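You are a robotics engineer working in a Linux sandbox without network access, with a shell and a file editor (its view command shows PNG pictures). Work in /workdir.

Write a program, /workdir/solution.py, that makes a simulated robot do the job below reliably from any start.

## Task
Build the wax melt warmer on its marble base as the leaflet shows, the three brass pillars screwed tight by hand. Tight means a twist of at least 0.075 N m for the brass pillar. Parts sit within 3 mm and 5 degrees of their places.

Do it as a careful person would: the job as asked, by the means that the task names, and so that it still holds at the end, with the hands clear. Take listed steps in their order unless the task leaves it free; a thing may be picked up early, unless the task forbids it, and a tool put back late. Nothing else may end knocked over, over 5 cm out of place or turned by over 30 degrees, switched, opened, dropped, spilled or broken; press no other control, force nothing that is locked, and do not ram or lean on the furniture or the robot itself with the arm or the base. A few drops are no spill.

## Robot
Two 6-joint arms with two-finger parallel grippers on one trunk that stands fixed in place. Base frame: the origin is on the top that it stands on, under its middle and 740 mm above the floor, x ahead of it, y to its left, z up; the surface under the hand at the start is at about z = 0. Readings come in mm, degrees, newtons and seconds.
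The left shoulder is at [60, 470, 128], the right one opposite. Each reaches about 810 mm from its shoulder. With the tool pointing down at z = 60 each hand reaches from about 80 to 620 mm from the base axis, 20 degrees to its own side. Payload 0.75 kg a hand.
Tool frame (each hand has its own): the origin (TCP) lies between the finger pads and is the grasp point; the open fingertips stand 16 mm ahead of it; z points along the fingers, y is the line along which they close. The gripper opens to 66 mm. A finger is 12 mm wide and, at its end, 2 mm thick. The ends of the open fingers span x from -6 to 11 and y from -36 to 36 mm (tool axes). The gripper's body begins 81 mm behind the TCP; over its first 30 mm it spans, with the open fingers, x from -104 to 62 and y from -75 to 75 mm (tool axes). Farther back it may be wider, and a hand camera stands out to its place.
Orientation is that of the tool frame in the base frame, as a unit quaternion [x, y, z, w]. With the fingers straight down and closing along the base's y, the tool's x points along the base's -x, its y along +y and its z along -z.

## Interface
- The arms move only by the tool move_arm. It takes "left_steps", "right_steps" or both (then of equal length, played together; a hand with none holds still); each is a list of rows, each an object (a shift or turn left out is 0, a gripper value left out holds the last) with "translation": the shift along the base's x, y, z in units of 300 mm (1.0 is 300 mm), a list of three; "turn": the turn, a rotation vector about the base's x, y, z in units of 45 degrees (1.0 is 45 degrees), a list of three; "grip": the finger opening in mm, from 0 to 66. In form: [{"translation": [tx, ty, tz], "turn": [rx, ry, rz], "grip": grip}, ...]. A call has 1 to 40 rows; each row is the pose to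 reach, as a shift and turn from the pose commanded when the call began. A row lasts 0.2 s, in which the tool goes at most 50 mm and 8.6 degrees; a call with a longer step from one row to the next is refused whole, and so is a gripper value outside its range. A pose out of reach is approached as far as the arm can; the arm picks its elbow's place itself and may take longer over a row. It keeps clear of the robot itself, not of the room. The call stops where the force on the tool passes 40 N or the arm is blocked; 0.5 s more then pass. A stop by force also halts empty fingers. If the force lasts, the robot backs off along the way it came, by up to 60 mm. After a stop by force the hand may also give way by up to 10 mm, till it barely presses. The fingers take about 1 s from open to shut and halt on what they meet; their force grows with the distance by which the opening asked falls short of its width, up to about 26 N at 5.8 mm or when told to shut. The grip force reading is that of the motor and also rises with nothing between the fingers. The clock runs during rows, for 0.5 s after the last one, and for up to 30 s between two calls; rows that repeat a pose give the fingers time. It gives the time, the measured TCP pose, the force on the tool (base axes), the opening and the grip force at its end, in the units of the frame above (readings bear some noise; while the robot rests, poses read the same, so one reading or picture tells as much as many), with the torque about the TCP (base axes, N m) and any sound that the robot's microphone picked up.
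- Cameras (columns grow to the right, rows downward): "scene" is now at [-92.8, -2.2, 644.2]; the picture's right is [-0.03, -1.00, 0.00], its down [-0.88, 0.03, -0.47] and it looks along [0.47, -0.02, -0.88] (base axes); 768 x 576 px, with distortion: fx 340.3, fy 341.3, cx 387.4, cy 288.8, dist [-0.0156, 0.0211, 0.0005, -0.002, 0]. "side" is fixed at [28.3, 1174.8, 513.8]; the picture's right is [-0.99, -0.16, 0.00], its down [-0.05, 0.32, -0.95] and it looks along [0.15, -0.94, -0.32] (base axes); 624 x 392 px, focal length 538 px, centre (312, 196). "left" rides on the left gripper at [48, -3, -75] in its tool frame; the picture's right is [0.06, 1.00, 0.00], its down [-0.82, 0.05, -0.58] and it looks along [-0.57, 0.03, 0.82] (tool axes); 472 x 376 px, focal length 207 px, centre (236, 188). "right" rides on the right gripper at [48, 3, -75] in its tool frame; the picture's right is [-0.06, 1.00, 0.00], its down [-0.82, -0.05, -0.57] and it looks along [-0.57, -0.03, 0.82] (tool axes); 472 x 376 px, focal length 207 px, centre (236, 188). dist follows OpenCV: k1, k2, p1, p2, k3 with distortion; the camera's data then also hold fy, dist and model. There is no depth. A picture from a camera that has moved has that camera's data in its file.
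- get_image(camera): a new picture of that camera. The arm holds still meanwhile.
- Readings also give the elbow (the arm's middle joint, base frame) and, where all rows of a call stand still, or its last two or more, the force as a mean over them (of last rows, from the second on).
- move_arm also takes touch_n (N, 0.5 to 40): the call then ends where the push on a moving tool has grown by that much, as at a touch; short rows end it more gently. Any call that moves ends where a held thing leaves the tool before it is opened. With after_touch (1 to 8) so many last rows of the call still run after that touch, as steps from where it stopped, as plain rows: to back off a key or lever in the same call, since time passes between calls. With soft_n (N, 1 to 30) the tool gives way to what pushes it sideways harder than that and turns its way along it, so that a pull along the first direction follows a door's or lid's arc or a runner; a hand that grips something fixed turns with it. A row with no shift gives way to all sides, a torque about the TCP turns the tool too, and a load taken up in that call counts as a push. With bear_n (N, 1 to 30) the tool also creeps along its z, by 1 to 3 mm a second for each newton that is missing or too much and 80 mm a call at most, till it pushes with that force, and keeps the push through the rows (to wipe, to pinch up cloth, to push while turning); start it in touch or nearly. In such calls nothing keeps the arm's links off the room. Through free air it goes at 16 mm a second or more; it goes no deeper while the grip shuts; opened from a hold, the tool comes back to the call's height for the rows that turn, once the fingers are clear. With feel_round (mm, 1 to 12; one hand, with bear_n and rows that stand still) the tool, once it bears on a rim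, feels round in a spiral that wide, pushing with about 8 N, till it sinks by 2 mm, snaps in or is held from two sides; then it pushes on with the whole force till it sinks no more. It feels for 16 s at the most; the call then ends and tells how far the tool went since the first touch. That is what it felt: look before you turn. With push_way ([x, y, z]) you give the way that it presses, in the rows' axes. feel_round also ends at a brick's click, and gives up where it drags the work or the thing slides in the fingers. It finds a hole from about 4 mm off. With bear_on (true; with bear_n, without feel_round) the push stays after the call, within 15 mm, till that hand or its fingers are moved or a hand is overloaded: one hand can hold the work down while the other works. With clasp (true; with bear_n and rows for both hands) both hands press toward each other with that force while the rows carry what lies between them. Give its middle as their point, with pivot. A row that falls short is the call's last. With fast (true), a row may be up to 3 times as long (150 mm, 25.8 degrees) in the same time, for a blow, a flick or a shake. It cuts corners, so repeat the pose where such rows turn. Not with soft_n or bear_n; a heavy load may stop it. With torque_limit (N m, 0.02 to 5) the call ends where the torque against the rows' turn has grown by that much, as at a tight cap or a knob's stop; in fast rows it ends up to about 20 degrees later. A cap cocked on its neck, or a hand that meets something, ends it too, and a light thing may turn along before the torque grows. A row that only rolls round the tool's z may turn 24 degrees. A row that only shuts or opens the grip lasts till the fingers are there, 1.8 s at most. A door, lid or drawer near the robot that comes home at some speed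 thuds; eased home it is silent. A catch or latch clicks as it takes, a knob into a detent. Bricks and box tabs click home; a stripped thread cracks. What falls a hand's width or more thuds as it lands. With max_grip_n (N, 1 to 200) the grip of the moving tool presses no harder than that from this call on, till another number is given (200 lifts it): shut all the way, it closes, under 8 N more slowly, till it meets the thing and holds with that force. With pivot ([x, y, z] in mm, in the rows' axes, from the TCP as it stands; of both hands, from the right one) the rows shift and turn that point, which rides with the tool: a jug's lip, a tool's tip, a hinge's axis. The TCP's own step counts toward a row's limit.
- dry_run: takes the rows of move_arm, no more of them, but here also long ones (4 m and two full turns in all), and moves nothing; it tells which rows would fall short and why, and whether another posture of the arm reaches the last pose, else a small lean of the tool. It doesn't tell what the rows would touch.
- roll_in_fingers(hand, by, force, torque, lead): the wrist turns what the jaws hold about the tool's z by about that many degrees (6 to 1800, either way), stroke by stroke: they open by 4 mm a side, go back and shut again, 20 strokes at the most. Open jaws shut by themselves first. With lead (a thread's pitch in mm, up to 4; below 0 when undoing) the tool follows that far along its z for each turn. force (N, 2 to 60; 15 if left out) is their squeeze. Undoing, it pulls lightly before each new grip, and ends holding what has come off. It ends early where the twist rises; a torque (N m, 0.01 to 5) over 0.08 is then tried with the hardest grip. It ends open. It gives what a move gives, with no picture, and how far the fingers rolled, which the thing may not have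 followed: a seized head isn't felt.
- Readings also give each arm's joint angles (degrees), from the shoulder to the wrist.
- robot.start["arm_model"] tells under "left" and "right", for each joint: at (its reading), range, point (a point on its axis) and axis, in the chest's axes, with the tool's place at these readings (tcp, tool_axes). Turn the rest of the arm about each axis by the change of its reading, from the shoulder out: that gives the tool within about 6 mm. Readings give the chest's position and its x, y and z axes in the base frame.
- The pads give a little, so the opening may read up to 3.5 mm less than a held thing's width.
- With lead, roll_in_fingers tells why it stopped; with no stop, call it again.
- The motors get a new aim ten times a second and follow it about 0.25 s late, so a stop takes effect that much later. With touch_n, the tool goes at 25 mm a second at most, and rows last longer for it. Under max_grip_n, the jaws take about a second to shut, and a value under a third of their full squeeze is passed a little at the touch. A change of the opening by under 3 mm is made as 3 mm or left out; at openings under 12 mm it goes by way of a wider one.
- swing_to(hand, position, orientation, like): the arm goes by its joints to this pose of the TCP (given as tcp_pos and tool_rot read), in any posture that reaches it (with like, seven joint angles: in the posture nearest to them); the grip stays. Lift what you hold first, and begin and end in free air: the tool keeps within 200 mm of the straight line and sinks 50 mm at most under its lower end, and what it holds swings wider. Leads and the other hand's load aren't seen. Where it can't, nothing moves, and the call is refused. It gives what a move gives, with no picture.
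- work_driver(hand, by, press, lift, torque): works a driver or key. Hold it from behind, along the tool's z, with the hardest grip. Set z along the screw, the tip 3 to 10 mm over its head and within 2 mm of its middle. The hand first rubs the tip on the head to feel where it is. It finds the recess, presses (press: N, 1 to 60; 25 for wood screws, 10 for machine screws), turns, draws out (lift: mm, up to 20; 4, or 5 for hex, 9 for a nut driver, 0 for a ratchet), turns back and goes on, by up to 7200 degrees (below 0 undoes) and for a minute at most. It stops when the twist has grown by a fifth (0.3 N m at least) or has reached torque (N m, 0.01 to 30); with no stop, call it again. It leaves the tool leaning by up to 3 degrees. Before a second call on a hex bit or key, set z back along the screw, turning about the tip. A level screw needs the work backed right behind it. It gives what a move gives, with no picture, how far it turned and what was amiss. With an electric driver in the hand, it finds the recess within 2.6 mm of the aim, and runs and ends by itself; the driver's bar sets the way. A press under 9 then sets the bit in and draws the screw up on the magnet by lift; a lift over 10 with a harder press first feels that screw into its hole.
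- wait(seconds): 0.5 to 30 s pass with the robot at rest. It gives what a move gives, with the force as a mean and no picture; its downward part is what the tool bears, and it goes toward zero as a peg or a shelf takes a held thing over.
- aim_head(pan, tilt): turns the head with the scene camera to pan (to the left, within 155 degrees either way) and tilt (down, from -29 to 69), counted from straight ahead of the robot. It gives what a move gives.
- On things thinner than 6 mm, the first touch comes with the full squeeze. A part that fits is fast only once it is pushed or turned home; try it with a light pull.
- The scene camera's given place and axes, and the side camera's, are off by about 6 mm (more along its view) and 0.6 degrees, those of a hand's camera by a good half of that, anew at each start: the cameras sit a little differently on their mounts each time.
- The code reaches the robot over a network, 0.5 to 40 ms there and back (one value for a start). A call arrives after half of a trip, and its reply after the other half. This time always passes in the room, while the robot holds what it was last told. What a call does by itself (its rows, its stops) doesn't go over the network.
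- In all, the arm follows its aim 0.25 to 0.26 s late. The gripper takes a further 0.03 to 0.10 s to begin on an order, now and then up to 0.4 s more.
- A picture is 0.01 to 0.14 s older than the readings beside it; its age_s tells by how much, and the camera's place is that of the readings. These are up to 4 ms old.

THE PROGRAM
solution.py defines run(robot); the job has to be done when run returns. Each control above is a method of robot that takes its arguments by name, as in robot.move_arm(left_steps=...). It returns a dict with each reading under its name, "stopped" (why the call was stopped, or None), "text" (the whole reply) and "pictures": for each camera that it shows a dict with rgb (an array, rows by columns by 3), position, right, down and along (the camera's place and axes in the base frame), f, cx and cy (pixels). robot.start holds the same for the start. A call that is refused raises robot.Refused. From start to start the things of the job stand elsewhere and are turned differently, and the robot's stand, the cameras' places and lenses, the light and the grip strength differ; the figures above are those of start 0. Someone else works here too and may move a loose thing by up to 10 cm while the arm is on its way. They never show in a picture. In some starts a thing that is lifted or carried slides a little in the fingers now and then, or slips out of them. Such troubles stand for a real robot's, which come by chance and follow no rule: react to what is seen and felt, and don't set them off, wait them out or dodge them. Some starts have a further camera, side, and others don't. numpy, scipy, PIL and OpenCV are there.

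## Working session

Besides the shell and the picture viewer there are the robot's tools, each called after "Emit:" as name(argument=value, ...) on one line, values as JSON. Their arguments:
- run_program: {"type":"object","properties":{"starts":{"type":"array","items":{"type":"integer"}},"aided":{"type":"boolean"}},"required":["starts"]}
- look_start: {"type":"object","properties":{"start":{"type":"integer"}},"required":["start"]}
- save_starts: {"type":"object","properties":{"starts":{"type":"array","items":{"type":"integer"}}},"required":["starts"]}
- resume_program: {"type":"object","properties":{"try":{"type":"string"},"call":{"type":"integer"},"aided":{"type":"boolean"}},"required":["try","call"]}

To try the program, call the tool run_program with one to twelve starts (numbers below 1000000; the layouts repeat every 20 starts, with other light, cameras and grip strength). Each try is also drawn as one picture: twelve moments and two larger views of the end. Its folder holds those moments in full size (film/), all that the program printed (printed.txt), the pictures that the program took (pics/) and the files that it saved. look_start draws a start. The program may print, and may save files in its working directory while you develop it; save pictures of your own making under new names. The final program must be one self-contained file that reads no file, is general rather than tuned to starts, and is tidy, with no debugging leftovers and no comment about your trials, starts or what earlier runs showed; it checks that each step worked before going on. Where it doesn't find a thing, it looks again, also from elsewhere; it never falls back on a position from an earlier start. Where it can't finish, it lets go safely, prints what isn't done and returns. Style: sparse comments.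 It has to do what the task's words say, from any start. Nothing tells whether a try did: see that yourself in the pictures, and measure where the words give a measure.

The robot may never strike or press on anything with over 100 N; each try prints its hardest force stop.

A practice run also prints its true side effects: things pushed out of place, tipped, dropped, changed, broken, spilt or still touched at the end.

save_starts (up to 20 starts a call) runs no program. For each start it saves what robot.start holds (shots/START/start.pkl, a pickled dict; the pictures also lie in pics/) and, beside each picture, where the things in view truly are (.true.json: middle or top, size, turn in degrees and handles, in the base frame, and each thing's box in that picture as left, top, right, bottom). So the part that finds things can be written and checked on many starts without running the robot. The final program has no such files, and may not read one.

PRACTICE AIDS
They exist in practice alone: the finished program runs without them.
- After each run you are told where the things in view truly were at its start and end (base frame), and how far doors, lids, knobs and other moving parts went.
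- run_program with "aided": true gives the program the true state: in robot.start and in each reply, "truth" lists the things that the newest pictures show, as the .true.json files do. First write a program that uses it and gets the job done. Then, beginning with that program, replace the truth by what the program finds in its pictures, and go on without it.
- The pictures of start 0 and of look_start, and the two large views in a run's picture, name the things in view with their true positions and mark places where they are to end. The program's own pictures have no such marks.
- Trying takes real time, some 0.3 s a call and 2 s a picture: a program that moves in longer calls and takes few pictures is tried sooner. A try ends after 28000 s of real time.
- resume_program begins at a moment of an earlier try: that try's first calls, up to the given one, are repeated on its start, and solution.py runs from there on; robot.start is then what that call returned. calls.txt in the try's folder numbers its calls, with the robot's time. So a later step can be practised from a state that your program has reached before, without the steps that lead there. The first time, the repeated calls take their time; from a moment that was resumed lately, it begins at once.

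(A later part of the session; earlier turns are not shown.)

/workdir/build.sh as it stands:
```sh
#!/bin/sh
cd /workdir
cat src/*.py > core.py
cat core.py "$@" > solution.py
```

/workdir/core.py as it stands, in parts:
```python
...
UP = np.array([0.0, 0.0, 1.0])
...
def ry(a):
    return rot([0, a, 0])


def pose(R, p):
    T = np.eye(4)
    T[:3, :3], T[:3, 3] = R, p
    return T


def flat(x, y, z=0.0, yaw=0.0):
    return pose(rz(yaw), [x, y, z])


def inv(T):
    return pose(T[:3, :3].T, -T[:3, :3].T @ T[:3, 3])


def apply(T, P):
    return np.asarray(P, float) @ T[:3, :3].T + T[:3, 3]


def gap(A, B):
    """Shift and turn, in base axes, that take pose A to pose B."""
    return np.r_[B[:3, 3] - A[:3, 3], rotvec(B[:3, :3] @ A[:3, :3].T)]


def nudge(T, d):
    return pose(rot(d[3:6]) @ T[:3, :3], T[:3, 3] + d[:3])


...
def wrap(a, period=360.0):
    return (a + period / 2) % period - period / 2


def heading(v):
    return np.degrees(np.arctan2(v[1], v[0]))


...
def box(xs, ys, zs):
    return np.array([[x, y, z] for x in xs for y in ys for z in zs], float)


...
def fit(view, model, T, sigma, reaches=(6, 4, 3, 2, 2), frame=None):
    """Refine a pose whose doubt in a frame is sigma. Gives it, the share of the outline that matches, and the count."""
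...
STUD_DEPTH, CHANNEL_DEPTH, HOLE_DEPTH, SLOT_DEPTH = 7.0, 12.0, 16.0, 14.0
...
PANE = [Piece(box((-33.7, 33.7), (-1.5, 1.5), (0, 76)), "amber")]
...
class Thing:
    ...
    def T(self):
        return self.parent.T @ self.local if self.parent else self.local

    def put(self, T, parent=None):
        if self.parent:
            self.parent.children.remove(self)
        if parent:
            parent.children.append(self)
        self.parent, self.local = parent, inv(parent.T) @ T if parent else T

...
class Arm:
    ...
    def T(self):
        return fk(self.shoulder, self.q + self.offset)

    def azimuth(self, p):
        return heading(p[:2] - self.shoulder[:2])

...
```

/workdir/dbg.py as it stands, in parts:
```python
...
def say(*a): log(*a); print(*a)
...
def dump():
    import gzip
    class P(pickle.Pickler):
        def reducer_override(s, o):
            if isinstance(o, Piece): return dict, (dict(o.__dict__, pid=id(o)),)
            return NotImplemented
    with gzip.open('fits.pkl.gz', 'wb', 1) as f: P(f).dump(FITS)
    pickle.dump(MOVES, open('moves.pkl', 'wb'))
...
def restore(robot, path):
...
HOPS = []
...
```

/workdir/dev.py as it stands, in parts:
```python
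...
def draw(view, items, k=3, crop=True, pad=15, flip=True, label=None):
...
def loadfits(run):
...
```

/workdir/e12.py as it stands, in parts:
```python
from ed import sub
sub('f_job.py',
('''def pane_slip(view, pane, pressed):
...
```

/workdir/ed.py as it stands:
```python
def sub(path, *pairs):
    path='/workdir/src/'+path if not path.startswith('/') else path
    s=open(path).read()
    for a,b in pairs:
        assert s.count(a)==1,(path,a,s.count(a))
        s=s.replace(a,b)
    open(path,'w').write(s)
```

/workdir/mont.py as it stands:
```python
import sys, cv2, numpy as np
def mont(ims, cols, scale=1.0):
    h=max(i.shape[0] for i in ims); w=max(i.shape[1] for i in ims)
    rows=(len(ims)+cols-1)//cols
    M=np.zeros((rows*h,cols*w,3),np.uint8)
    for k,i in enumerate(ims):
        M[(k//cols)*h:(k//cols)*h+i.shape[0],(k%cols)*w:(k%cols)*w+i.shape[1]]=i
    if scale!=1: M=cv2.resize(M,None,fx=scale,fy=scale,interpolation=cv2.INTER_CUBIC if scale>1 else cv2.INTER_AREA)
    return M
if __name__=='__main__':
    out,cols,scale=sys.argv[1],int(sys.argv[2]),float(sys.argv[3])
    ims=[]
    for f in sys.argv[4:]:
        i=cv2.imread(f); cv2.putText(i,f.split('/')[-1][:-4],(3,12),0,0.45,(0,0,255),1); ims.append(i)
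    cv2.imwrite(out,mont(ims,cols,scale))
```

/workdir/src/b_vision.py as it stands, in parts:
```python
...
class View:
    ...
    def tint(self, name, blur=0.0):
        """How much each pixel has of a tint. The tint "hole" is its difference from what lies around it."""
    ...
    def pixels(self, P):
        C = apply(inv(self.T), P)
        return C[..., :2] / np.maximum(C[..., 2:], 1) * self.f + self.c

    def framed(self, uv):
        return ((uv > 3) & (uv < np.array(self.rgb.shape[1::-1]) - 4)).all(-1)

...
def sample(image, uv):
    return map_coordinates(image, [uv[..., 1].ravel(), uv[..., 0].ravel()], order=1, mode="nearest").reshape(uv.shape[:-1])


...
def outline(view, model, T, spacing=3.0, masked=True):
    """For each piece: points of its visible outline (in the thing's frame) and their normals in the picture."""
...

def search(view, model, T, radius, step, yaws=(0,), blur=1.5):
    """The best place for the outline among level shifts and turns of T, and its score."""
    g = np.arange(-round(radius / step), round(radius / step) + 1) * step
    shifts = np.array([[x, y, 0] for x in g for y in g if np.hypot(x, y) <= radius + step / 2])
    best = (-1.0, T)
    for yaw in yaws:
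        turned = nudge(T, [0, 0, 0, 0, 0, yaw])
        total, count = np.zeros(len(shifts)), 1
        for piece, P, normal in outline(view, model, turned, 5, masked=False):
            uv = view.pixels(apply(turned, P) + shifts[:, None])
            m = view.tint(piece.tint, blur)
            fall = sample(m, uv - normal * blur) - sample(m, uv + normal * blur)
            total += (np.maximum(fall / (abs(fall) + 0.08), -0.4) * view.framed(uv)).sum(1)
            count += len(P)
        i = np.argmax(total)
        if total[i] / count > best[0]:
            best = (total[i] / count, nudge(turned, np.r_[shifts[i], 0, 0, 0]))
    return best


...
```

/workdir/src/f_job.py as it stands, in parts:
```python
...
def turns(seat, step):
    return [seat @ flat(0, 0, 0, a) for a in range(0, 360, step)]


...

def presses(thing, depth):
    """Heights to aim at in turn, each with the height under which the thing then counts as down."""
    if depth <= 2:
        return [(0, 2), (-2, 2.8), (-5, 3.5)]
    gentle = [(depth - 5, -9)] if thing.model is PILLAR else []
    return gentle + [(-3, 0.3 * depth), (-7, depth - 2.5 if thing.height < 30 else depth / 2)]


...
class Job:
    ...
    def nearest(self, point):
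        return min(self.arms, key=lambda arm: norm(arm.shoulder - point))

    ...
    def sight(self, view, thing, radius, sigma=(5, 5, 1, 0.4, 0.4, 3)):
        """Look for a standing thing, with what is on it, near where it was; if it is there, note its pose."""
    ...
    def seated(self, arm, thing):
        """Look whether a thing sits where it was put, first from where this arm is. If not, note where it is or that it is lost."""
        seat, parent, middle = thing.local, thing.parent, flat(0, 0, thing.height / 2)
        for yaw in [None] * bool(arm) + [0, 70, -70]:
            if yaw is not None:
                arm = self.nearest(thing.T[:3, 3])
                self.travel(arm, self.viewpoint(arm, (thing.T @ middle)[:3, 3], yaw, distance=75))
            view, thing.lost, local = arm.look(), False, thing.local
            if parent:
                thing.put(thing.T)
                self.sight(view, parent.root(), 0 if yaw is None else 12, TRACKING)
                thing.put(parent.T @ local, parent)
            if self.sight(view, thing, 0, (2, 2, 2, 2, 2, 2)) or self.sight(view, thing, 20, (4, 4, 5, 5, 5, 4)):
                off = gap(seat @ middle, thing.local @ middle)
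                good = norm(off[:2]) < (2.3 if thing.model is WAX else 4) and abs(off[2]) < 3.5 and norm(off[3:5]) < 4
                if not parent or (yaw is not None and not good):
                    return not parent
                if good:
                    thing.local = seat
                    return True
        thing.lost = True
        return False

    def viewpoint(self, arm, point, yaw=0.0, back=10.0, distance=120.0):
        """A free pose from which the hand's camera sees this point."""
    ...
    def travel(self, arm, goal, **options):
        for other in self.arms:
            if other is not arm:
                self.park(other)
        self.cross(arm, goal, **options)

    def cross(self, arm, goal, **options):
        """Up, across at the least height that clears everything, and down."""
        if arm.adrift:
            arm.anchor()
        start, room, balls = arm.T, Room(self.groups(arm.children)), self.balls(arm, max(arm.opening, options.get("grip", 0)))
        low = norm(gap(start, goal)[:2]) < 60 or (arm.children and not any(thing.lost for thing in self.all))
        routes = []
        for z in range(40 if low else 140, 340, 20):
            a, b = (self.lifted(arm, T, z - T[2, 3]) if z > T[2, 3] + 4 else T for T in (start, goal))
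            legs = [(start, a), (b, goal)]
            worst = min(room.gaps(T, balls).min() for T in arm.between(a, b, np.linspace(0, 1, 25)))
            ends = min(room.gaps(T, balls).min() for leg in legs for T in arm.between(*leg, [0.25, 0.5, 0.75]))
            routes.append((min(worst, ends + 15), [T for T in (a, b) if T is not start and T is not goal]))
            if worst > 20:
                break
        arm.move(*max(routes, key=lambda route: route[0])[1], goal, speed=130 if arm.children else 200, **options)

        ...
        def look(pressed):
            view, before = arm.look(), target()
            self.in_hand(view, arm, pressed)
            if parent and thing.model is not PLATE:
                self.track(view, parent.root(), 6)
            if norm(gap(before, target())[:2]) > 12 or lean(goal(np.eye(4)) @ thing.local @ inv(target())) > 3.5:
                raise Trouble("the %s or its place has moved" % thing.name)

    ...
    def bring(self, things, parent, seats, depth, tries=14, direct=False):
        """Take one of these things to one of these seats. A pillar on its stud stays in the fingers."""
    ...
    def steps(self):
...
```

```bash
cd /workdir && cat > /tmp/e.py <<'EOF'
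from ed import sub
sub('b_vision.py',
('''def search(view, model, T, radius, step, yaws=(0,), blur=1.5):
    """The best place for the outline among level shifts and turns of T, and its score."""
    g = np.arange(-round(radius / step), round(radius / step) + 1) * step
    shifts = np.array([[x, y, 0] for x in g for y in g if np.hypot(x, y) <= radius + step / 2])
    best = (-1.0, T)
    for yaw in yaws:
        turned = nudge(T, [0, 0, 0, 0, 0, yaw])
        total, count = np.zeros(len(shifts)), 1
        for piece, P, normal in outline(view, model, turned, 5, masked=False):
            uv = view.pixels(apply(turned, P) + shifts[:, None])
            m = view.tint(piece.tint, blur)
            fall = sample(m, uv - normal * blur) - sample(m, uv + normal * blur)
            total += (np.maximum(fall / (abs(fall) + 0.08), -0.4) * view.framed(uv)).sum(1)
            count += len(P)
        i = np.argmax(total)
        if total[i] / count > best[0]:
            best = (total[i] / count, nudge(turned, np.r_[shifts[i], 0, 0, 0]))
    return best
''','''def match(view, model, T, shifts, blur):
    """How well the outline lies on edges, for each shift of T."""
    total, count = np.zeros(len(shifts)), 1
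    for piece, P, normal in outline(view, model, T, 5, masked=False):
        uv = view.pixels(apply(T, P) + shifts[:, None])
        m = view.tint(piece.tint, blur)
        fall = sample(m, uv - normal * blur) - sample(m, uv + normal * blur)
        total += (np.maximum(fall / (abs(fall) + 0.08), -0.4) * view.framed(uv)).sum(1)
        count += len(P)
    return total / count


def best_match(views, model, poses, shifts, blur):
    """The best score among all shifts of these poses, and where it is reached."""
    scores = np.array([np.mean([match(view, model, T, shifts, blur) for view in views], 0) for T in poses])
    i, k = np.unravel_index(scores.argmax(), scores.shape)
    return scores[i, k], flat(*shifts[k]) @ poses[i]


def grid(radius, step, heights=(0,)):
    g = np.arange(-round(radius / step), round(radius / step) + 1) * step
    return np.array([[x, y, z] for x in g for y in g for z in heights if np.hypot(x, y) <= radius + step / 2])


def search(view, model, T, radius, step, yaws=(0,), blur=1.5):
    return best_match([view], model, [nudge(T, [0, 0, 0, 0, 0, yaw]) for yaw in yaws], grid(radius, step), blur)
'''))
sub('f_job.py',
('''        seat, parent, middle = thing.local, thing.parent, flat(0, 0, thing.height / 2)
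        for yaw in [None] * bool(arm) + [0, 70, -70]:
            if yaw is not None:
                arm = self.nearest(thing.T[:3, 3])
                self.travel(arm, self.viewpoint(arm, (thing.T @ middle)[:3, 3], yaw, distance=75))
            view, thing.lost, local = arm.look(), False, thing.local
''','''        seat, parent, middle = thing.local, thing.parent, flat(0, 0, thing.height / 2)
        pane = thing.model is PANE
        for yaw in [None] * bool(arm and not pane) + [0, 70, -70]:
            if yaw is not None:
                point = (thing.T @ middle)[:3, 3]
                arm = arm if arm and pane and not yaw else self.nearest(point)
                turn = wrap(heading(thing.T[:, 1]) - arm.azimuth(point), 180) + yaw / 2 if pane else yaw
                self.travel(arm, self.viewpoint(arm, point, turn, 50 if pane else 10, 75), grip=None if arm.children else 66)
            view, thing.lost, local = arm.look(), False, thing.local
'''),
('options.get("grip", 0)','options.get("grip") or 0'))
EOF
python3 /tmp/e.py
cat > x49.py <<'EOF'

def run(robot):
    J = restore(robot, '/workdir/runs/030_start49/ck_7.pkl')
    try:
        pane = [t for t in J.all if t.model is PANE and t.parent is J.base][0]
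        seat = pane.local
        for arm in J.arms:
            pane.local = seat
            say(J.seated(arm, pane), pane.lost, gap(seat, pane.local))
        pane.lost = False
    finally:
        dump()
EOF
./build.sh dbg.py x49.py
```

```text
(no output)
```

Emit:
resume_program(try="030_start49", call=283)

```text
start 49: the program ran to its end; ended at 561 s after 8 calls; force stops 0; side effects: none; picture: runs/032_start49/film.png
truly, at the start (base frame, mm): marble warmer base middle [364.0, 34.0, 15.0], turned -71.0 degrees; teal tealight holder middle [193.0, 91.0, 13.0], turned 98.0 degrees; red night light middle [185.0, 251.0, 11.0], turned 49.0 degrees; amber pane middle [291.0, 201.0, 48.0], turned -86.0 degrees; amber pane middle [340.0, 205.0, 48.0], turned -86.0 degrees; amber pane middle [390.0, 208.0, 48.0], turned -86.0 degrees; black top plate middle [145.0, -211.0, 9.0], turned 82.0 degrees; white melt dish middle [528.0, -279.0, 11.0], turned 140.0 degrees; purple wax melt middle [483.0, 301.0, 10.0], turned -152.0 degrees; brass pillar middle [293.0, -98.0, 59.0], turned -95.0 degrees; brass pillar middle [342.0, -102.0, 59.0], turned -95.0 degrees; brass pillar middle [392.0, -106.0, 59.0], turned -95.0 degrees; pillar block middle [342.0, -102.0, 11.0], turned -95.0 degrees; pane stand middle [340.0, 205.0, 12.0], turned -86.0 degrees; warmer leaflet middle [607.0, 2.0, 133.0], turned -81.0 degrees; medium mould tube middle [373.0, -380.0, 40.0], turned -90.0 degrees
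truly, at the end (base frame, mm): marble warmer base middle [364.0, 36.0, 15.0], turned -69.0 degrees; teal tealight holder middle [364.0, 36.0, 31.0], turned 119.0 degrees; red night light middle [364.0, 36.0, 48.0], turned 54.0 degrees; amber pane middle [395.0, 12.0, 62.0], turned -129.0 degrees; amber pane middle [340.0, 205.0, 48.0], turned -86.0 degrees; amber pane middle [390.0, 208.0, 48.0], turned -86.0 degrees; black top plate middle [145.0, -211.0, 9.0], turned 82.0 degrees; white melt dish middle [528.0, -279.0, 11.0], turned 140.0 degrees; purple wax melt middle [483.0, 301.0, 10.0], turned -152.0 degrees; brass pillar middle [416.0, 56.0, 71.0], turned -80.0 degrees; brass pillar middle [320.0, 72.0, 71.0], turned -81.0 degrees; brass pillar middle [355.0, -19.0, 71.0], turned -81.0 degrees; pillar block middle [343.0, -101.0, 11.0], turned -95.0 degrees; pane stand middle [340.0, 205.0, 12.0], turned -86.0 degrees; yellow mould foot middle [278.0, -470.0, 10.0], turned -90.0 degrees; wide mould tube middle [278.0, -380.0, 31.0], turned -90.0 degrees
False False [ 1.5 -0.4  1.1  3.  -2.7 -5.5]
True False [0. 0. 0. 0. 0. 0.]
```

```bash
cd /workdir && cat runs/032_start49/log.txt; python3 - <<'EOF'
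from dev import *
F=loadfits('032_start49')
idx=[i for i,e in enumerate(F) if e['name']=='amber pane']
cv2.imwrite('v/a.png',mont([draw(F[i]['view'],[(F[i]['model'],F[i]['T'])],k=2.5,crop=True,pad=35,label=f"{i} {F[i]['share']:.2f}") for i in idx],3,1))
EOF
```

```text
      fit0 seated sight marble base 0.87 446 [-0.5  0.2  0.6 -0.3 -0.5 -0.3]
      fit1 seated sight amber pane 0.61 38 [ 1.5  0.2  1.1  3.8 -1.5 -5.5]
 seated False amber pane 0.61 [ 1.5  0.2  1.1  3.8 -1.5 -5.5]
False False [ 1.5 -0.4  1.1  3.  -2.7 -5.5]
      fit2 seated sight marble base 0.85 283 [ 0.  -0.3 -1.   0.1  0.  -0.2]
      fit3 seated sight amber pane 0.34 21 [-1.1  0.3  0.9  1.1 -2.7  2.3]
      fit4 seated sight amber pane 0.45 27 [-1.8  1.5 -5.1 -1.  -1.5 -0.4]
      fit5 seated sight amber pane 0.37 20 [-3.5 -0.6 -4.8 -2.7  0.8 -0.7]
      fit6 seated sight marble base 0.83 406 [ 0.1 -0.2  0.9 -0.2 -0.3  0.7]
      fit7 seated sight amber pane 0.68 34 [ 0.4 -0.4  0.7  2.3 -0.9 -3.6]
 seated True amber pane 0.68 [ 0.4 -0.4  0.7  2.3 -0.9 -3.6]
True False [0. 0. 0. 0. 0. 0.]
```

View /workdir/v/a.png

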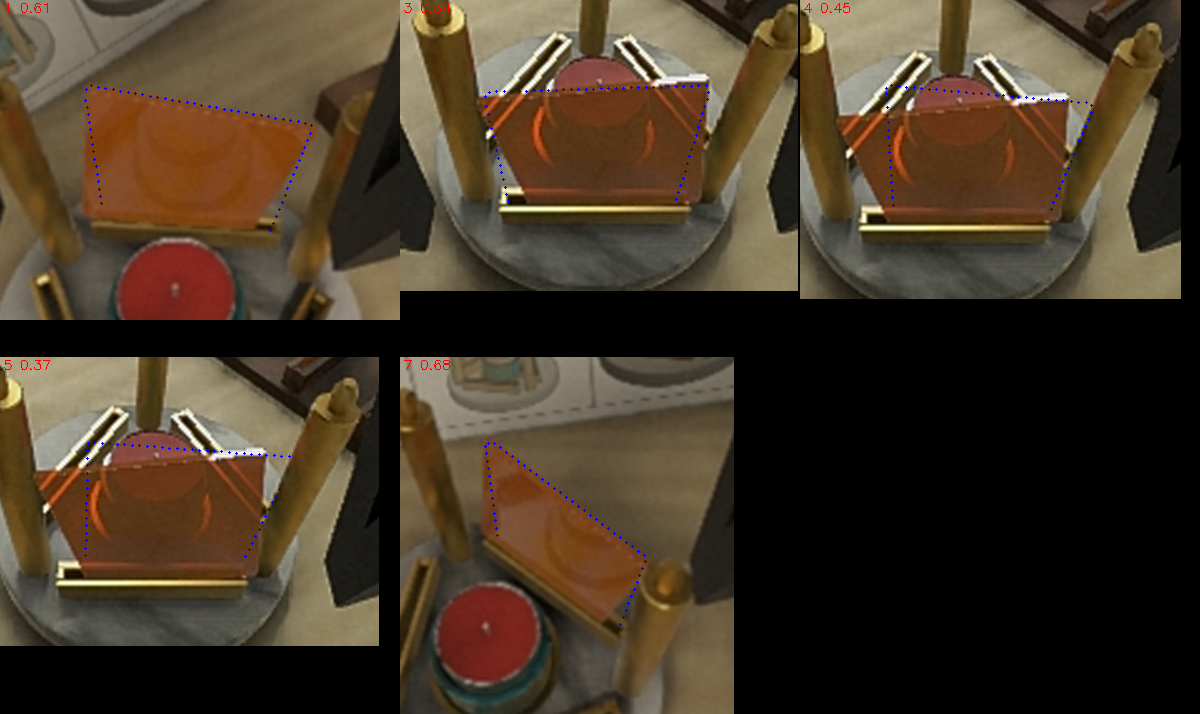

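```bash
cd /workdir && cat > t59.py <<'EOF'
from dev import *
F=loadfits('032_start49')
ims=[]
for i in (1,3,7):
    e=F[i]; v=e['view']; T0=e['T0']; mid=flat(0,0,38)
    t=time.time()
    poses=[T0@mid@pose(ry(p),[0,0,0])@inv(mid) for p in range(-12,13,2)]
    sh=grid(6,1.5,np.arange(-1.5,13,1.5)); sh=sh[abs(sh[:,1])<2]
    s,T=best_match([v],PANE,poses,sh@T0[:3,:3].T,1.5)
    T2,share,c=fit(v,PANE,T,(1.5,1,1.5,2,2,1),(4,3,2,2))
    print(i,s,match(v,PANE,T0,np.zeros((1,3)),1.5),gap(mid,inv(T0)@T@mid),gap(mid,inv(T0)@T2@mid),share,c,time.time()-t)
    ims.append(draw(v,[(PANE,T2)],k=2.5,pad=35))
cv2.imwrite('v/a.png',mont(ims,3,1))
EOF
python3 t59.py
```

```text
1 0.6805270213001179 [0.25] [  1.5  -1.5   3.    0.  -12.   -0. ] [  1.27  -0.89   3.29  -0.29 -11.31   0.09] 1.0 65 0.08568596839904785
3 0.5175434992863581 [0.13] [  1.5   1.5   6.    0.  -12.    0. ] [  1.33   0.64   5.41   0.31 -12.27   0.1 ] 0.7941176470588235 54 0.08176565170288086
7 0.6731906804171476 [0.45] [  1.5  -1.5   1.5   0.  -10.   -0. ] [  1.27  -1.01   1.83  -0.26 -10.46  -0.02] 1.0 46 0.07253336906433105
```

View /workdir/v/a.png

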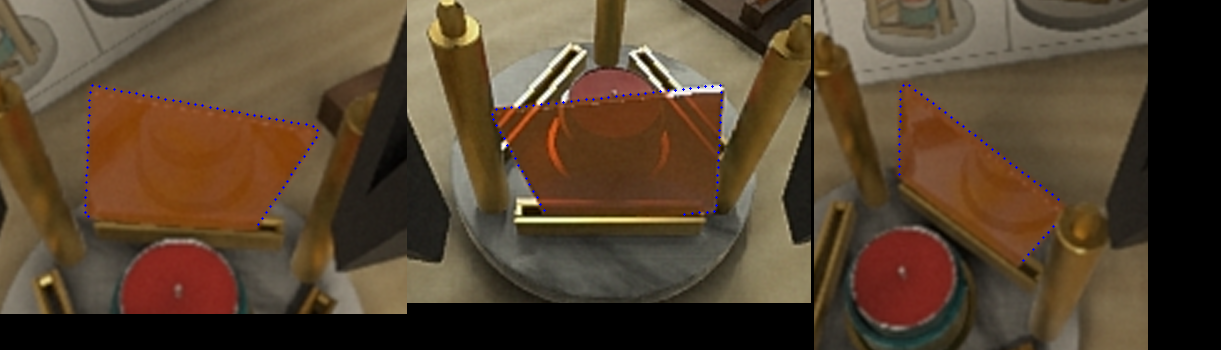

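```bash
cd /workdir && cat > /tmp/e.py <<'EOF'
from ed import sub
sub('f_job.py',
('''def presses(thing, depth):''','''def rocked(view, T):
    """Where a pane that should stand at T is seen, if one of its corners may ride on the end of the slot."""
    poses = [T @ pose(ry(pitch), UP * 38) @ flat(0, 0, -38) for pitch in range(-16, 17, 2)]
    shifts = box(np.arange(-6, 6.1, 1.5), (-1.5, 0, 1.5), np.arange(-1.5, 13, 1.5))
    return best_match([view], PANE, poses, shifts @ T[:3, :3].T, 1.5)[1]


def presses(thing, depth):'''),
('''                thing.put(parent.T @ local, parent)
            if self.sight(view, thing, 0, (2, 2, 2, 2, 2, 2)) or self.sight(view, thing, 20, (4, 4, 5, 5, 5, 4)):
''','''                thing.put(rocked(view, parent.T @ seat) if pane else parent.T @ local, parent)
            if (self.sight(view, thing, 0, (1.5, 1, 1.5, 2, 2, 1) if pane else (2, 2, 2, 2, 2, 2))
                    or not pane and self.sight(view, thing, 20, (4, 4, 5, 5, 5, 4))):
'''))
EOF
python3 /tmp/e.py
cat > x49.py <<'EOF'

def run(robot):
    J = restore(robot, '/workdir/runs/030_start49/ck_7.pkl')
    try:
        pane = [t for t in J.all if t.model is PANE and t.parent is J.base][0]
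        seat = pane.local
        say(J.seated(J.arms[0], pane), pane.lost, gap(seat, pane.local))
        J.bring([pane], J.base, turns(seat, 180), CHANNEL_DEPTH)
        for name, step in J.steps()[7:9]: step()
    finally:
        print(' '.join(HOPS)); dump()
EOF
./build.sh dbg.py x49.py
```

```text
(no output)
```

Emit:
resume_program(try="030_start49", call=283)

```text
start 49: the program crashed; ended at 751 s after 99 calls; force stops 0; side effects: melt pane is still touched; picture: runs/033_start49/film.png
truly, at the start (base frame, mm): marble warmer base middle [364.0, 34.0, 15.0], turned -71.0 degrees; teal tealight holder middle [193.0, 91.0, 13.0], turned 98.0 degrees; red night light middle [185.0, 251.0, 11.0], turned 49.0 degrees; amber pane middle [291.0, 201.0, 48.0], turned -86.0 degrees; amber pane middle [340.0, 205.0, 48.0], turned -86.0 degrees; amber pane middle [390.0, 208.0, 48.0], turned -86.0 degrees; black top plate middle [145.0, -211.0, 9.0], turned 82.0 degrees; white melt dish middle [528.0, -279.0, 11.0], turned 140.0 degrees; purple wax melt middle [483.0, 301.0, 10.0], turned -152.0 degrees; brass pillar middle [293.0, -98.0, 59.0], turned -95.0 degrees; brass pillar middle [342.0, -102.0, 59.0], turned -95.0 degrees; brass pillar middle [392.0, -106.0, 59.0], turned -95.0 degrees; pillar block middle [342.0, -102.0, 11.0], turned -95.0 degrees; pane stand middle [340.0, 205.0, 12.0], turned -86.0 degrees; warmer leaflet middle [607.0, 2.0, 133.0], turned -81.0 degrees; medium mould tube middle [373.0, -380.0, 40.0], turned -90.0 degrees
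truly, at the end (base frame, mm): marble warmer base middle [364.0, 36.0, 15.0], turned -69.0 degrees; teal tealight holder middle [364.0, 36.0, 31.0], turned 119.0 degrees; red night light middle [364.0, 36.0, 48.0], turned 54.0 degrees; amber pane middle [334.0, 11.0, 64.0], turned 112.0 degrees; amber pane middle [340.0, 205.0, 48.0], turned -86.0 degrees; amber pane middle [390.0, 208.0, 48.0], turned -86.0 degrees; black top plate middle [145.0, -211.0, 9.0], turned 82.0 degrees; white melt dish middle [528.0, -279.0, 11.0], turned 140.0 degrees; purple wax melt middle [483.0, 301.0, 10.0], turned -152.0 degrees; brass pillar middle [416.0, 56.0, 71.0], turned -80.0 degrees; brass pillar middle [320.0, 72.0, 71.0], turned -81.0 degrees; brass pillar middle [355.0, -19.0, 71.0], turned -81.0 degrees; pillar block middle [343.0, -101.0, 11.0], turned -95.0 degrees; pane stand middle [340.0, 205.0, 12.0], turned -86.0 degrees; warmer leaflet middle [607.0, 2.0, 133.0], turned -81.0 degrees; green tape gun middle [262.0, 757.0, 29.0], turned 6.0 degrees
e [  8.1   3.5   4.1   5.4 -10.    0.1]
  SLID t559 c294 f6 amber pane [-5.2 -0.2  3.5  0.3  4.   0.2]
  SLID t576 c304 f10 amber pane [-1.3 -0.1  0.2  0.3 -4.5  0.1]
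  TROUBLE t594 c310 f13 the amber pane does not sit right 66.0 [437.3 -25.2 134.1]
  SLID t616 c318 f17 amber pane [ 2.9 -0.8 -1.8  0.8 -7.  -0.1]
  SLID t632 c327 f21 amber pane [ -7.3  -0.2  -0.3   0.1 -11.5  -0.1]
  SLID t653 c337 f25 amber pane [-2.2  0.1 -5.  -0.1 -4.   0. ]
  TROUBLE t653 c337 f26 the amber pane or its place has moved 2.1 [398.    7.2  93.1]
  SLID t676 c346 f31 amber pane [ 2.7 -0.  -5.3 -0.   2.   0. ]
  SLID t692 c354 f33 amber pane [ 0.1 -0.  -4.  -0.  -0.  -0.1]
  TROUBLE t750 c382 f42 the amber pane does not go in 2.4 [336.6  20.8  77.5]
  TROUBLE t750 c382 f42 the amber pane is out of reach 2.4 [336.6  20.8  77.5]
  TROUBLE t750 c382 f42 the amber pane is out of reach 2.4 [336.6  20.8  77.5]
  TROUBLE t750 c382 f42 the amber pane is out of reach 2.4 [336.6  20.8  77.5]
  TROUBLE t750 c382 f42 the amber pane is out of reach 2.4 [336.6  20.8  77.5]
  TROUBLE t750 c382 f42 the amber pane is out of reach 2.4 [336.6  20.8  77.5]
  TROUBLE t750 c382 f42 the amber pane is out of reach 2.4 [336.6  20.8  77.5]
  TROUBLE t750 c382 f42 the amber pane is out of reach 2.4 [336.6  20.8  77.5]
pan pan pan pan pan pan pan pan pan pan pan pan
Traceback (most recent call last):
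  File "solution.py", line 1499, in run
    J.bring([pane], J.base, turns(seat, 180), CHANNEL_DEPTH)
    ~~~~~~~^^^^^^^^^^^^^^^^^^^^^^^^^^^^^^^^^^^^^^^^^^^^^^^^^
  File "solution.py", line 1202, in bring
    return self.persist(attempt, tries)
           ~~~~~~~~~~~~^^^^^^^^^^^^^^^^
  File "solution.py", line 1029, in persist
    return action()
  File "solution.py", line 1185, in attempt
    things[:] = [self.relay(things, parent, seats)]
                 ~~~~~~~~~~^^^^^^^^^^^^^^^^^^^^^^^
  File "solution.py", line 1233, in relay
    return self.bring([best[1]], *best[2], tries=8, direct=True)
           ~~~~~~~~~~^^^^^^^^^^^^^^^^^^^^^^^^^^^^^^^^^^^^^^^^^^^
  File "solution.py", line 1202, in bring
    return self.persist(attempt, tries)
           ~~~~~~~~~~~~^^^^^^^^^^^^^^^^
  File "solution.py", line 1033, in persist
    raise Failure(why)
<run_path>.Failure: the amber pane is out of reach
```

```bash
cd /workdir && cut -c1-150 runs/033_start49/log.txt | grep -v "^left_\|^right_\|^chest\|^head\|^time" | head -90; python3 - <<'EOF'
from dev import *
F=loadfits('033_start49')
idx=[i for i,e in enumerate(F) if e['name']=='amber pane'][:12]
cv2.imwrite('v/a.png',mont([draw(F[i]['view'],[(F[i]['model'],F[i]['T'])],k=2,crop=True,pad=35,label=f"{i} {F[i]['share']:.2f}") for i in idx],6,1))
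EOF
```

```text
      fit0 seated sight marble base 0.87 443 [-0.4 -0.1  0.4 -0.3 -0.5 -0.3]
      fit1 seated sight amber pane 1.00 65 [-0.8 -0.2  0.3 -0.7  0.2  0.1]
 seated False amber pane 1.00 [-0.8 -0.2  0.3 -0.7  0.2  0.1]
False False [  8.1   3.5   4.1   5.4 -10.    0.1]
      fit2 track sight marble base 0.86 419 [ 0.2 -0.2 -1.   0.2 -0.3  0.3]
      fit3 track sight marble base 0.86 419 [ 0.2 -0.2 -1.   0.2 -0.3  0.3]
      fit4 track sight marble base 0.86 419 [ 0.2 -0.2 -1.   0.2 -0.3  0.3]
 pick t554 c292 f5 r amber pane tilt 14 open 2.1 [ -1.2  -0.7  -0.9   0.6 -11.8  -0. ]
      fit5 in_hand refit amber pane 0.90 101 [ 0.  -0.1 -0.   0.3  0.   0.1]
  SLID t559 c294 f6 amber pane [-5.2 -0.2  3.5  0.3  4.   0.2]
      fit6 track sight marble base 0.88 497 [ 0.1  0.2 -1.   0.2 -0.2 -0.1]
      fit7 in_hand refit amber pane 0.87 97 [ 0.  -0.   0.   0.1  0.   0.1]
      fit8 track sight marble base 0.82 428 [-0.7 -0.8 -1.   0.1 -0.1  0.1]
   down (0, 0) -3 [ 1.3  0.7  7.2  0.2 -0.9 -0.1] [-4.7, -4.9, 7.1]
   down (0, 0) -7 [ 4.6 -0.3  3.6  0.1 -1.5 -0.1] [6.8, 7.9, 12.6]
      fit9 in_hand refit amber pane 0.87 96 [ 0.  -0.1 -0.   0.2  0.   0.2]
  SLID t576 c304 f10 amber pane [-1.3 -0.1  0.2  0.3 -4.5  0.1]
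      fit10 track sight marble base 0.79 432 [ 0.5  0.4 -0.6 -0.1 -0.5 -0.6]
   down (0, 0) -3 [ 1.3 -0.2  0.1  0.1 -1.3 -0. ] [-0.5, -0.8, 3.4]
 place t583 c306 f11 amber pane
      fit11 seated sight marble base 0.85 284 [-0.   0.3 -0.6  0.2 -0.1  0.2]
      fit12 seated sight amber pane 0.79 58 [-0.8 -1.3 -0.6  0.3  1.5  0.1]
 seated False amber pane 0.79 [-0.8 -1.3 -0.6  0.3  1.5  0.1]
  TROUBLE t594 c310 f13 the amber pane does not sit right 66.0 [437.3 -25.2 134.1]
right joints allow a turn about the tool's z of: [260.0, -80.0]
      fit13 track sight marble base 0.89 443 [ 0.2 -0.4 -0.5 -0.1 -0.4  0.1]
      fit14 track sight marble base 0.89 443 [ 0.2 -0.4 -0.5 -0.1 -0.4  0.1]
      fit15 track sight marble base 0.89 443 [ 0.2 -0.4 -0.5 -0.1 -0.4  0.1]
 pick t611 c316 f16 r amber pane tilt 8 open 2.1 [-1.3  1.  -2.3 -0.9 12.4  0.2]
      fit16 in_hand refit amber pane 0.72 98 [ 0.  -0.8  0.   0.8  0.  -0.1]
  SLID t616 c318 f17 amber pane [ 2.9 -0.8 -1.8  0.8 -7.  -0.1]
      fit17 track sight marble base 0.82 439 [ 0.9 -0.8 -0.4 -0.1 -0.4 -0. ]
      fit18 in_hand refit amber pane 0.74 102 [ 0.  -0.4  0.   0.3  0.   0.1]
      fit19 track sight marble base 0.85 451 [ 0.1  0.1 -0.4 -0.  -0.3 -0.1]
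   down (0, 0) -3 [ 3.4 -0.1 12.2 -0.1 -1.5  0. ] [-2.1, -2.2, 12.8]
      fit20 in_hand refit amber pane 0.77 102 [-0.  -0.2  0.   0.1  0.  -0. ]
  SLID t632 c327 f21 amber pane [ -7.3  -0.2  -0.3   0.1 -11.5  -0.1]
      fit21 track sight marble base 0.82 433 [ 0.1  0.2 -0.5 -0.4 -0.1  0.2]
   down (0, 0) -3 [-0.2  0.3  9.4  0.  -1.7 -0. ] [-5.8, -7.0, 11.2]
   down (0, 0) -7 [-0.4  0.3  9.1  0.1 -1.8 -0.2] [-2.1, -3.6, 20.7]
      fit22 in_hand refit amber pane 0.79 104 [ 0.  -0.1  0.   0.1  0.  -0.2]
      fit23 track sight marble base 0.82 445 [ 0.1 -0.1 -1.  -0.6 -0.2  0. ]
   down (0, 0) -3 [ 4.2 -0.1 13.5  0.1 -2.8 -0.1] [-5.8, -7.9, 9.4]
      fit24 in_hand refit amber pane 0.76 102 [-0.   0.1  0.  -0.1 -0.   0. ]
  SLID t653 c337 f25 amber pane [-2.2  0.1 -5.  -0.1 -4.   0. ]
      fit25 track sight marble base 0.83 425 [ 0.5  0.7 -0.8  0.2 -0.3 -0.1]
  TROUBLE t653 c337 f26 the amber pane or its place has moved 2.1 [398.    7.2  93.1]
right joints allow a turn about the tool's z of: [170.0, -170.0]
      fit26 in_hand refit amber pane 0.76 101 [ 0.   0.1  0.  -0.   0.  -0.1]
      fit27 track sight marble base 0.96 522 [ 0.1  0.4  0.7 -0.2 -0.1  0.1]
      fit28 in_hand refit amber pane 0.83 109 [ 0.  -0.   0.  -0.1  0.   0. ]
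      fit29 track sight marble base 0.95 520 [ 0.3  0.2  0.5 -0.1 -0.2  0. ]
   down (0, 0) -3 [-4.8  1.1 13.8  1.3  1.2  0. ] [1.0, 5.8, 5.9]
      fit30 in_hand refit amber pane 0.85 119 [-0. -0.  0. -0.  0.  0.]
  SLID t676 c346 f31 amber pane [ 2.7 -0.  -5.3 -0.   2.   0. ]
      fit31 track sight marble base 0.89 429 [-0.3 -0.9  0.3 -0.2 -0.3  0.1]
   down (0, 0) -3 [-2.8 -0.4 10.7  0.6  0.8  0.1] [-2.8, -2.7, 15.5]
   down (0, 0) -7 [-3.5  1.7 10.5  1.2  1.3  0.1] [1.0, 3.7, 23.7]
      fit32 in_hand refit amber pane 0.84 122 [-0.  -0.  -0.  -0.  -0.  -0.1]
  SLID t692 c354 f33 amber pane [ 0.1 -0.  -4.  -0.  -0.  -0.1]
      fit33 track sight marble base 0.94 518 [ 0.  -0.9  0.6 -0.  -0.3 -0.1]
   down (0, 0) -3 [-1.8  1.  14.3  1.1  1.  -0. ] [2.1, 4.2, 9.5]
      fit34 in_hand refit amber pane 0.86 126 [-0.  -0.   0.   0.1 -0.  -0.2]
      fit35 track sight marble base 0.87 439 [-0.3 -0.9 -0.1 -0.1 -0.2 -0. ]
   down (0, 1.5) -3 [-5.2  2.3 15.7  0.9  1.6 -0.1] [-1.3, 1.0, 19.6]
      fit36 in_hand refit amber pane 0.92 137 [-0.   0.  -0.   0.1 -0.  -0.2]
      fit37 track sight marble base 0.95 517 [ 0.4  0.6  0.5 -0.1 -0.3  0. ]
   down (0, -1.5) -3 [ 0.3  1.7 15.6  1.3  0.7  0.1] [0.6, -1.5, 22.4]
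      fit38 in_hand refit amber pane 0.84 125 [ 0.   0.   0.  -0.1 -0.   0. ]
      fit39 track sight marble base 0.83 424 [-0.3 -0.7  0.2 -0.3 -0.1  0. ]
   down (1.5, 0) -3 [-3.3  1.8 15.9  1.1  1.4 -0. ] [0.3, 1.7, 20.8]
      fit40 in_hand refit amber pane 0.85 126 [-0.  0. -0.  0. -0.  0.]
      fit41 track sight marble base 0.95 523 [ 0.3  0.6  0.6 -0.1 -0.3 -0. ]
   down (-1.5, 0) -3 [-1.5  2.2 15.9  1.   0.9 -0. ] [-3.3, -5.1, 18.9]
  TROUBLE t750 c382 f42 the amber pane does not go in 2.4 [336.6  20.8  77.5]
right joints allow a turn about the tool's z of: [40.0, -300.0]
  TROUBLE t750 c382 f42 the amber pane is out of reach 2.4 [336.6  20.8  77.5]
right joints allow a turn about the tool's z of: [40.0, -300.0]
  TROUBLE t750 c382 f42 the amber pane is out of reach 2.4 [336.6  20.8  77.5]
right joints allow a turn about the tool's z of: [40.0, -300.0]
  TROUBLE t750 c382 f42 the amber pane is out of reach 2.4 [336.6  20.8  77.5]
right joints allow a turn about the tool's z of: [40.0, -300.0]
  TROUBLE t750 c382 f42 the amber pane is out of reach 2.4 [336.6  20.8  77.5]
right joints allow a turn about the tool's z of: [40.0, -300.0]
  TROUBLE t750 c382 f42 the amber pane is out of reach 2.4 [336.6  20.8  77.5]
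right joints allow a turn about the tool's z of: [40.0, -300.0]
  TROUBLE t750 c382 f42 the amber pane is out of reach 2.4 [336.6  20.8  77.5]
right joints allow a turn about the tool's z of: [40.0, -300.0]
  TROUBLE t750 c382 f42 the amber pane is out of reach 2.4 [336.6  20.8  77.5]
right joints allow a turn about the tool's z of: [40.0, -300.0]
```

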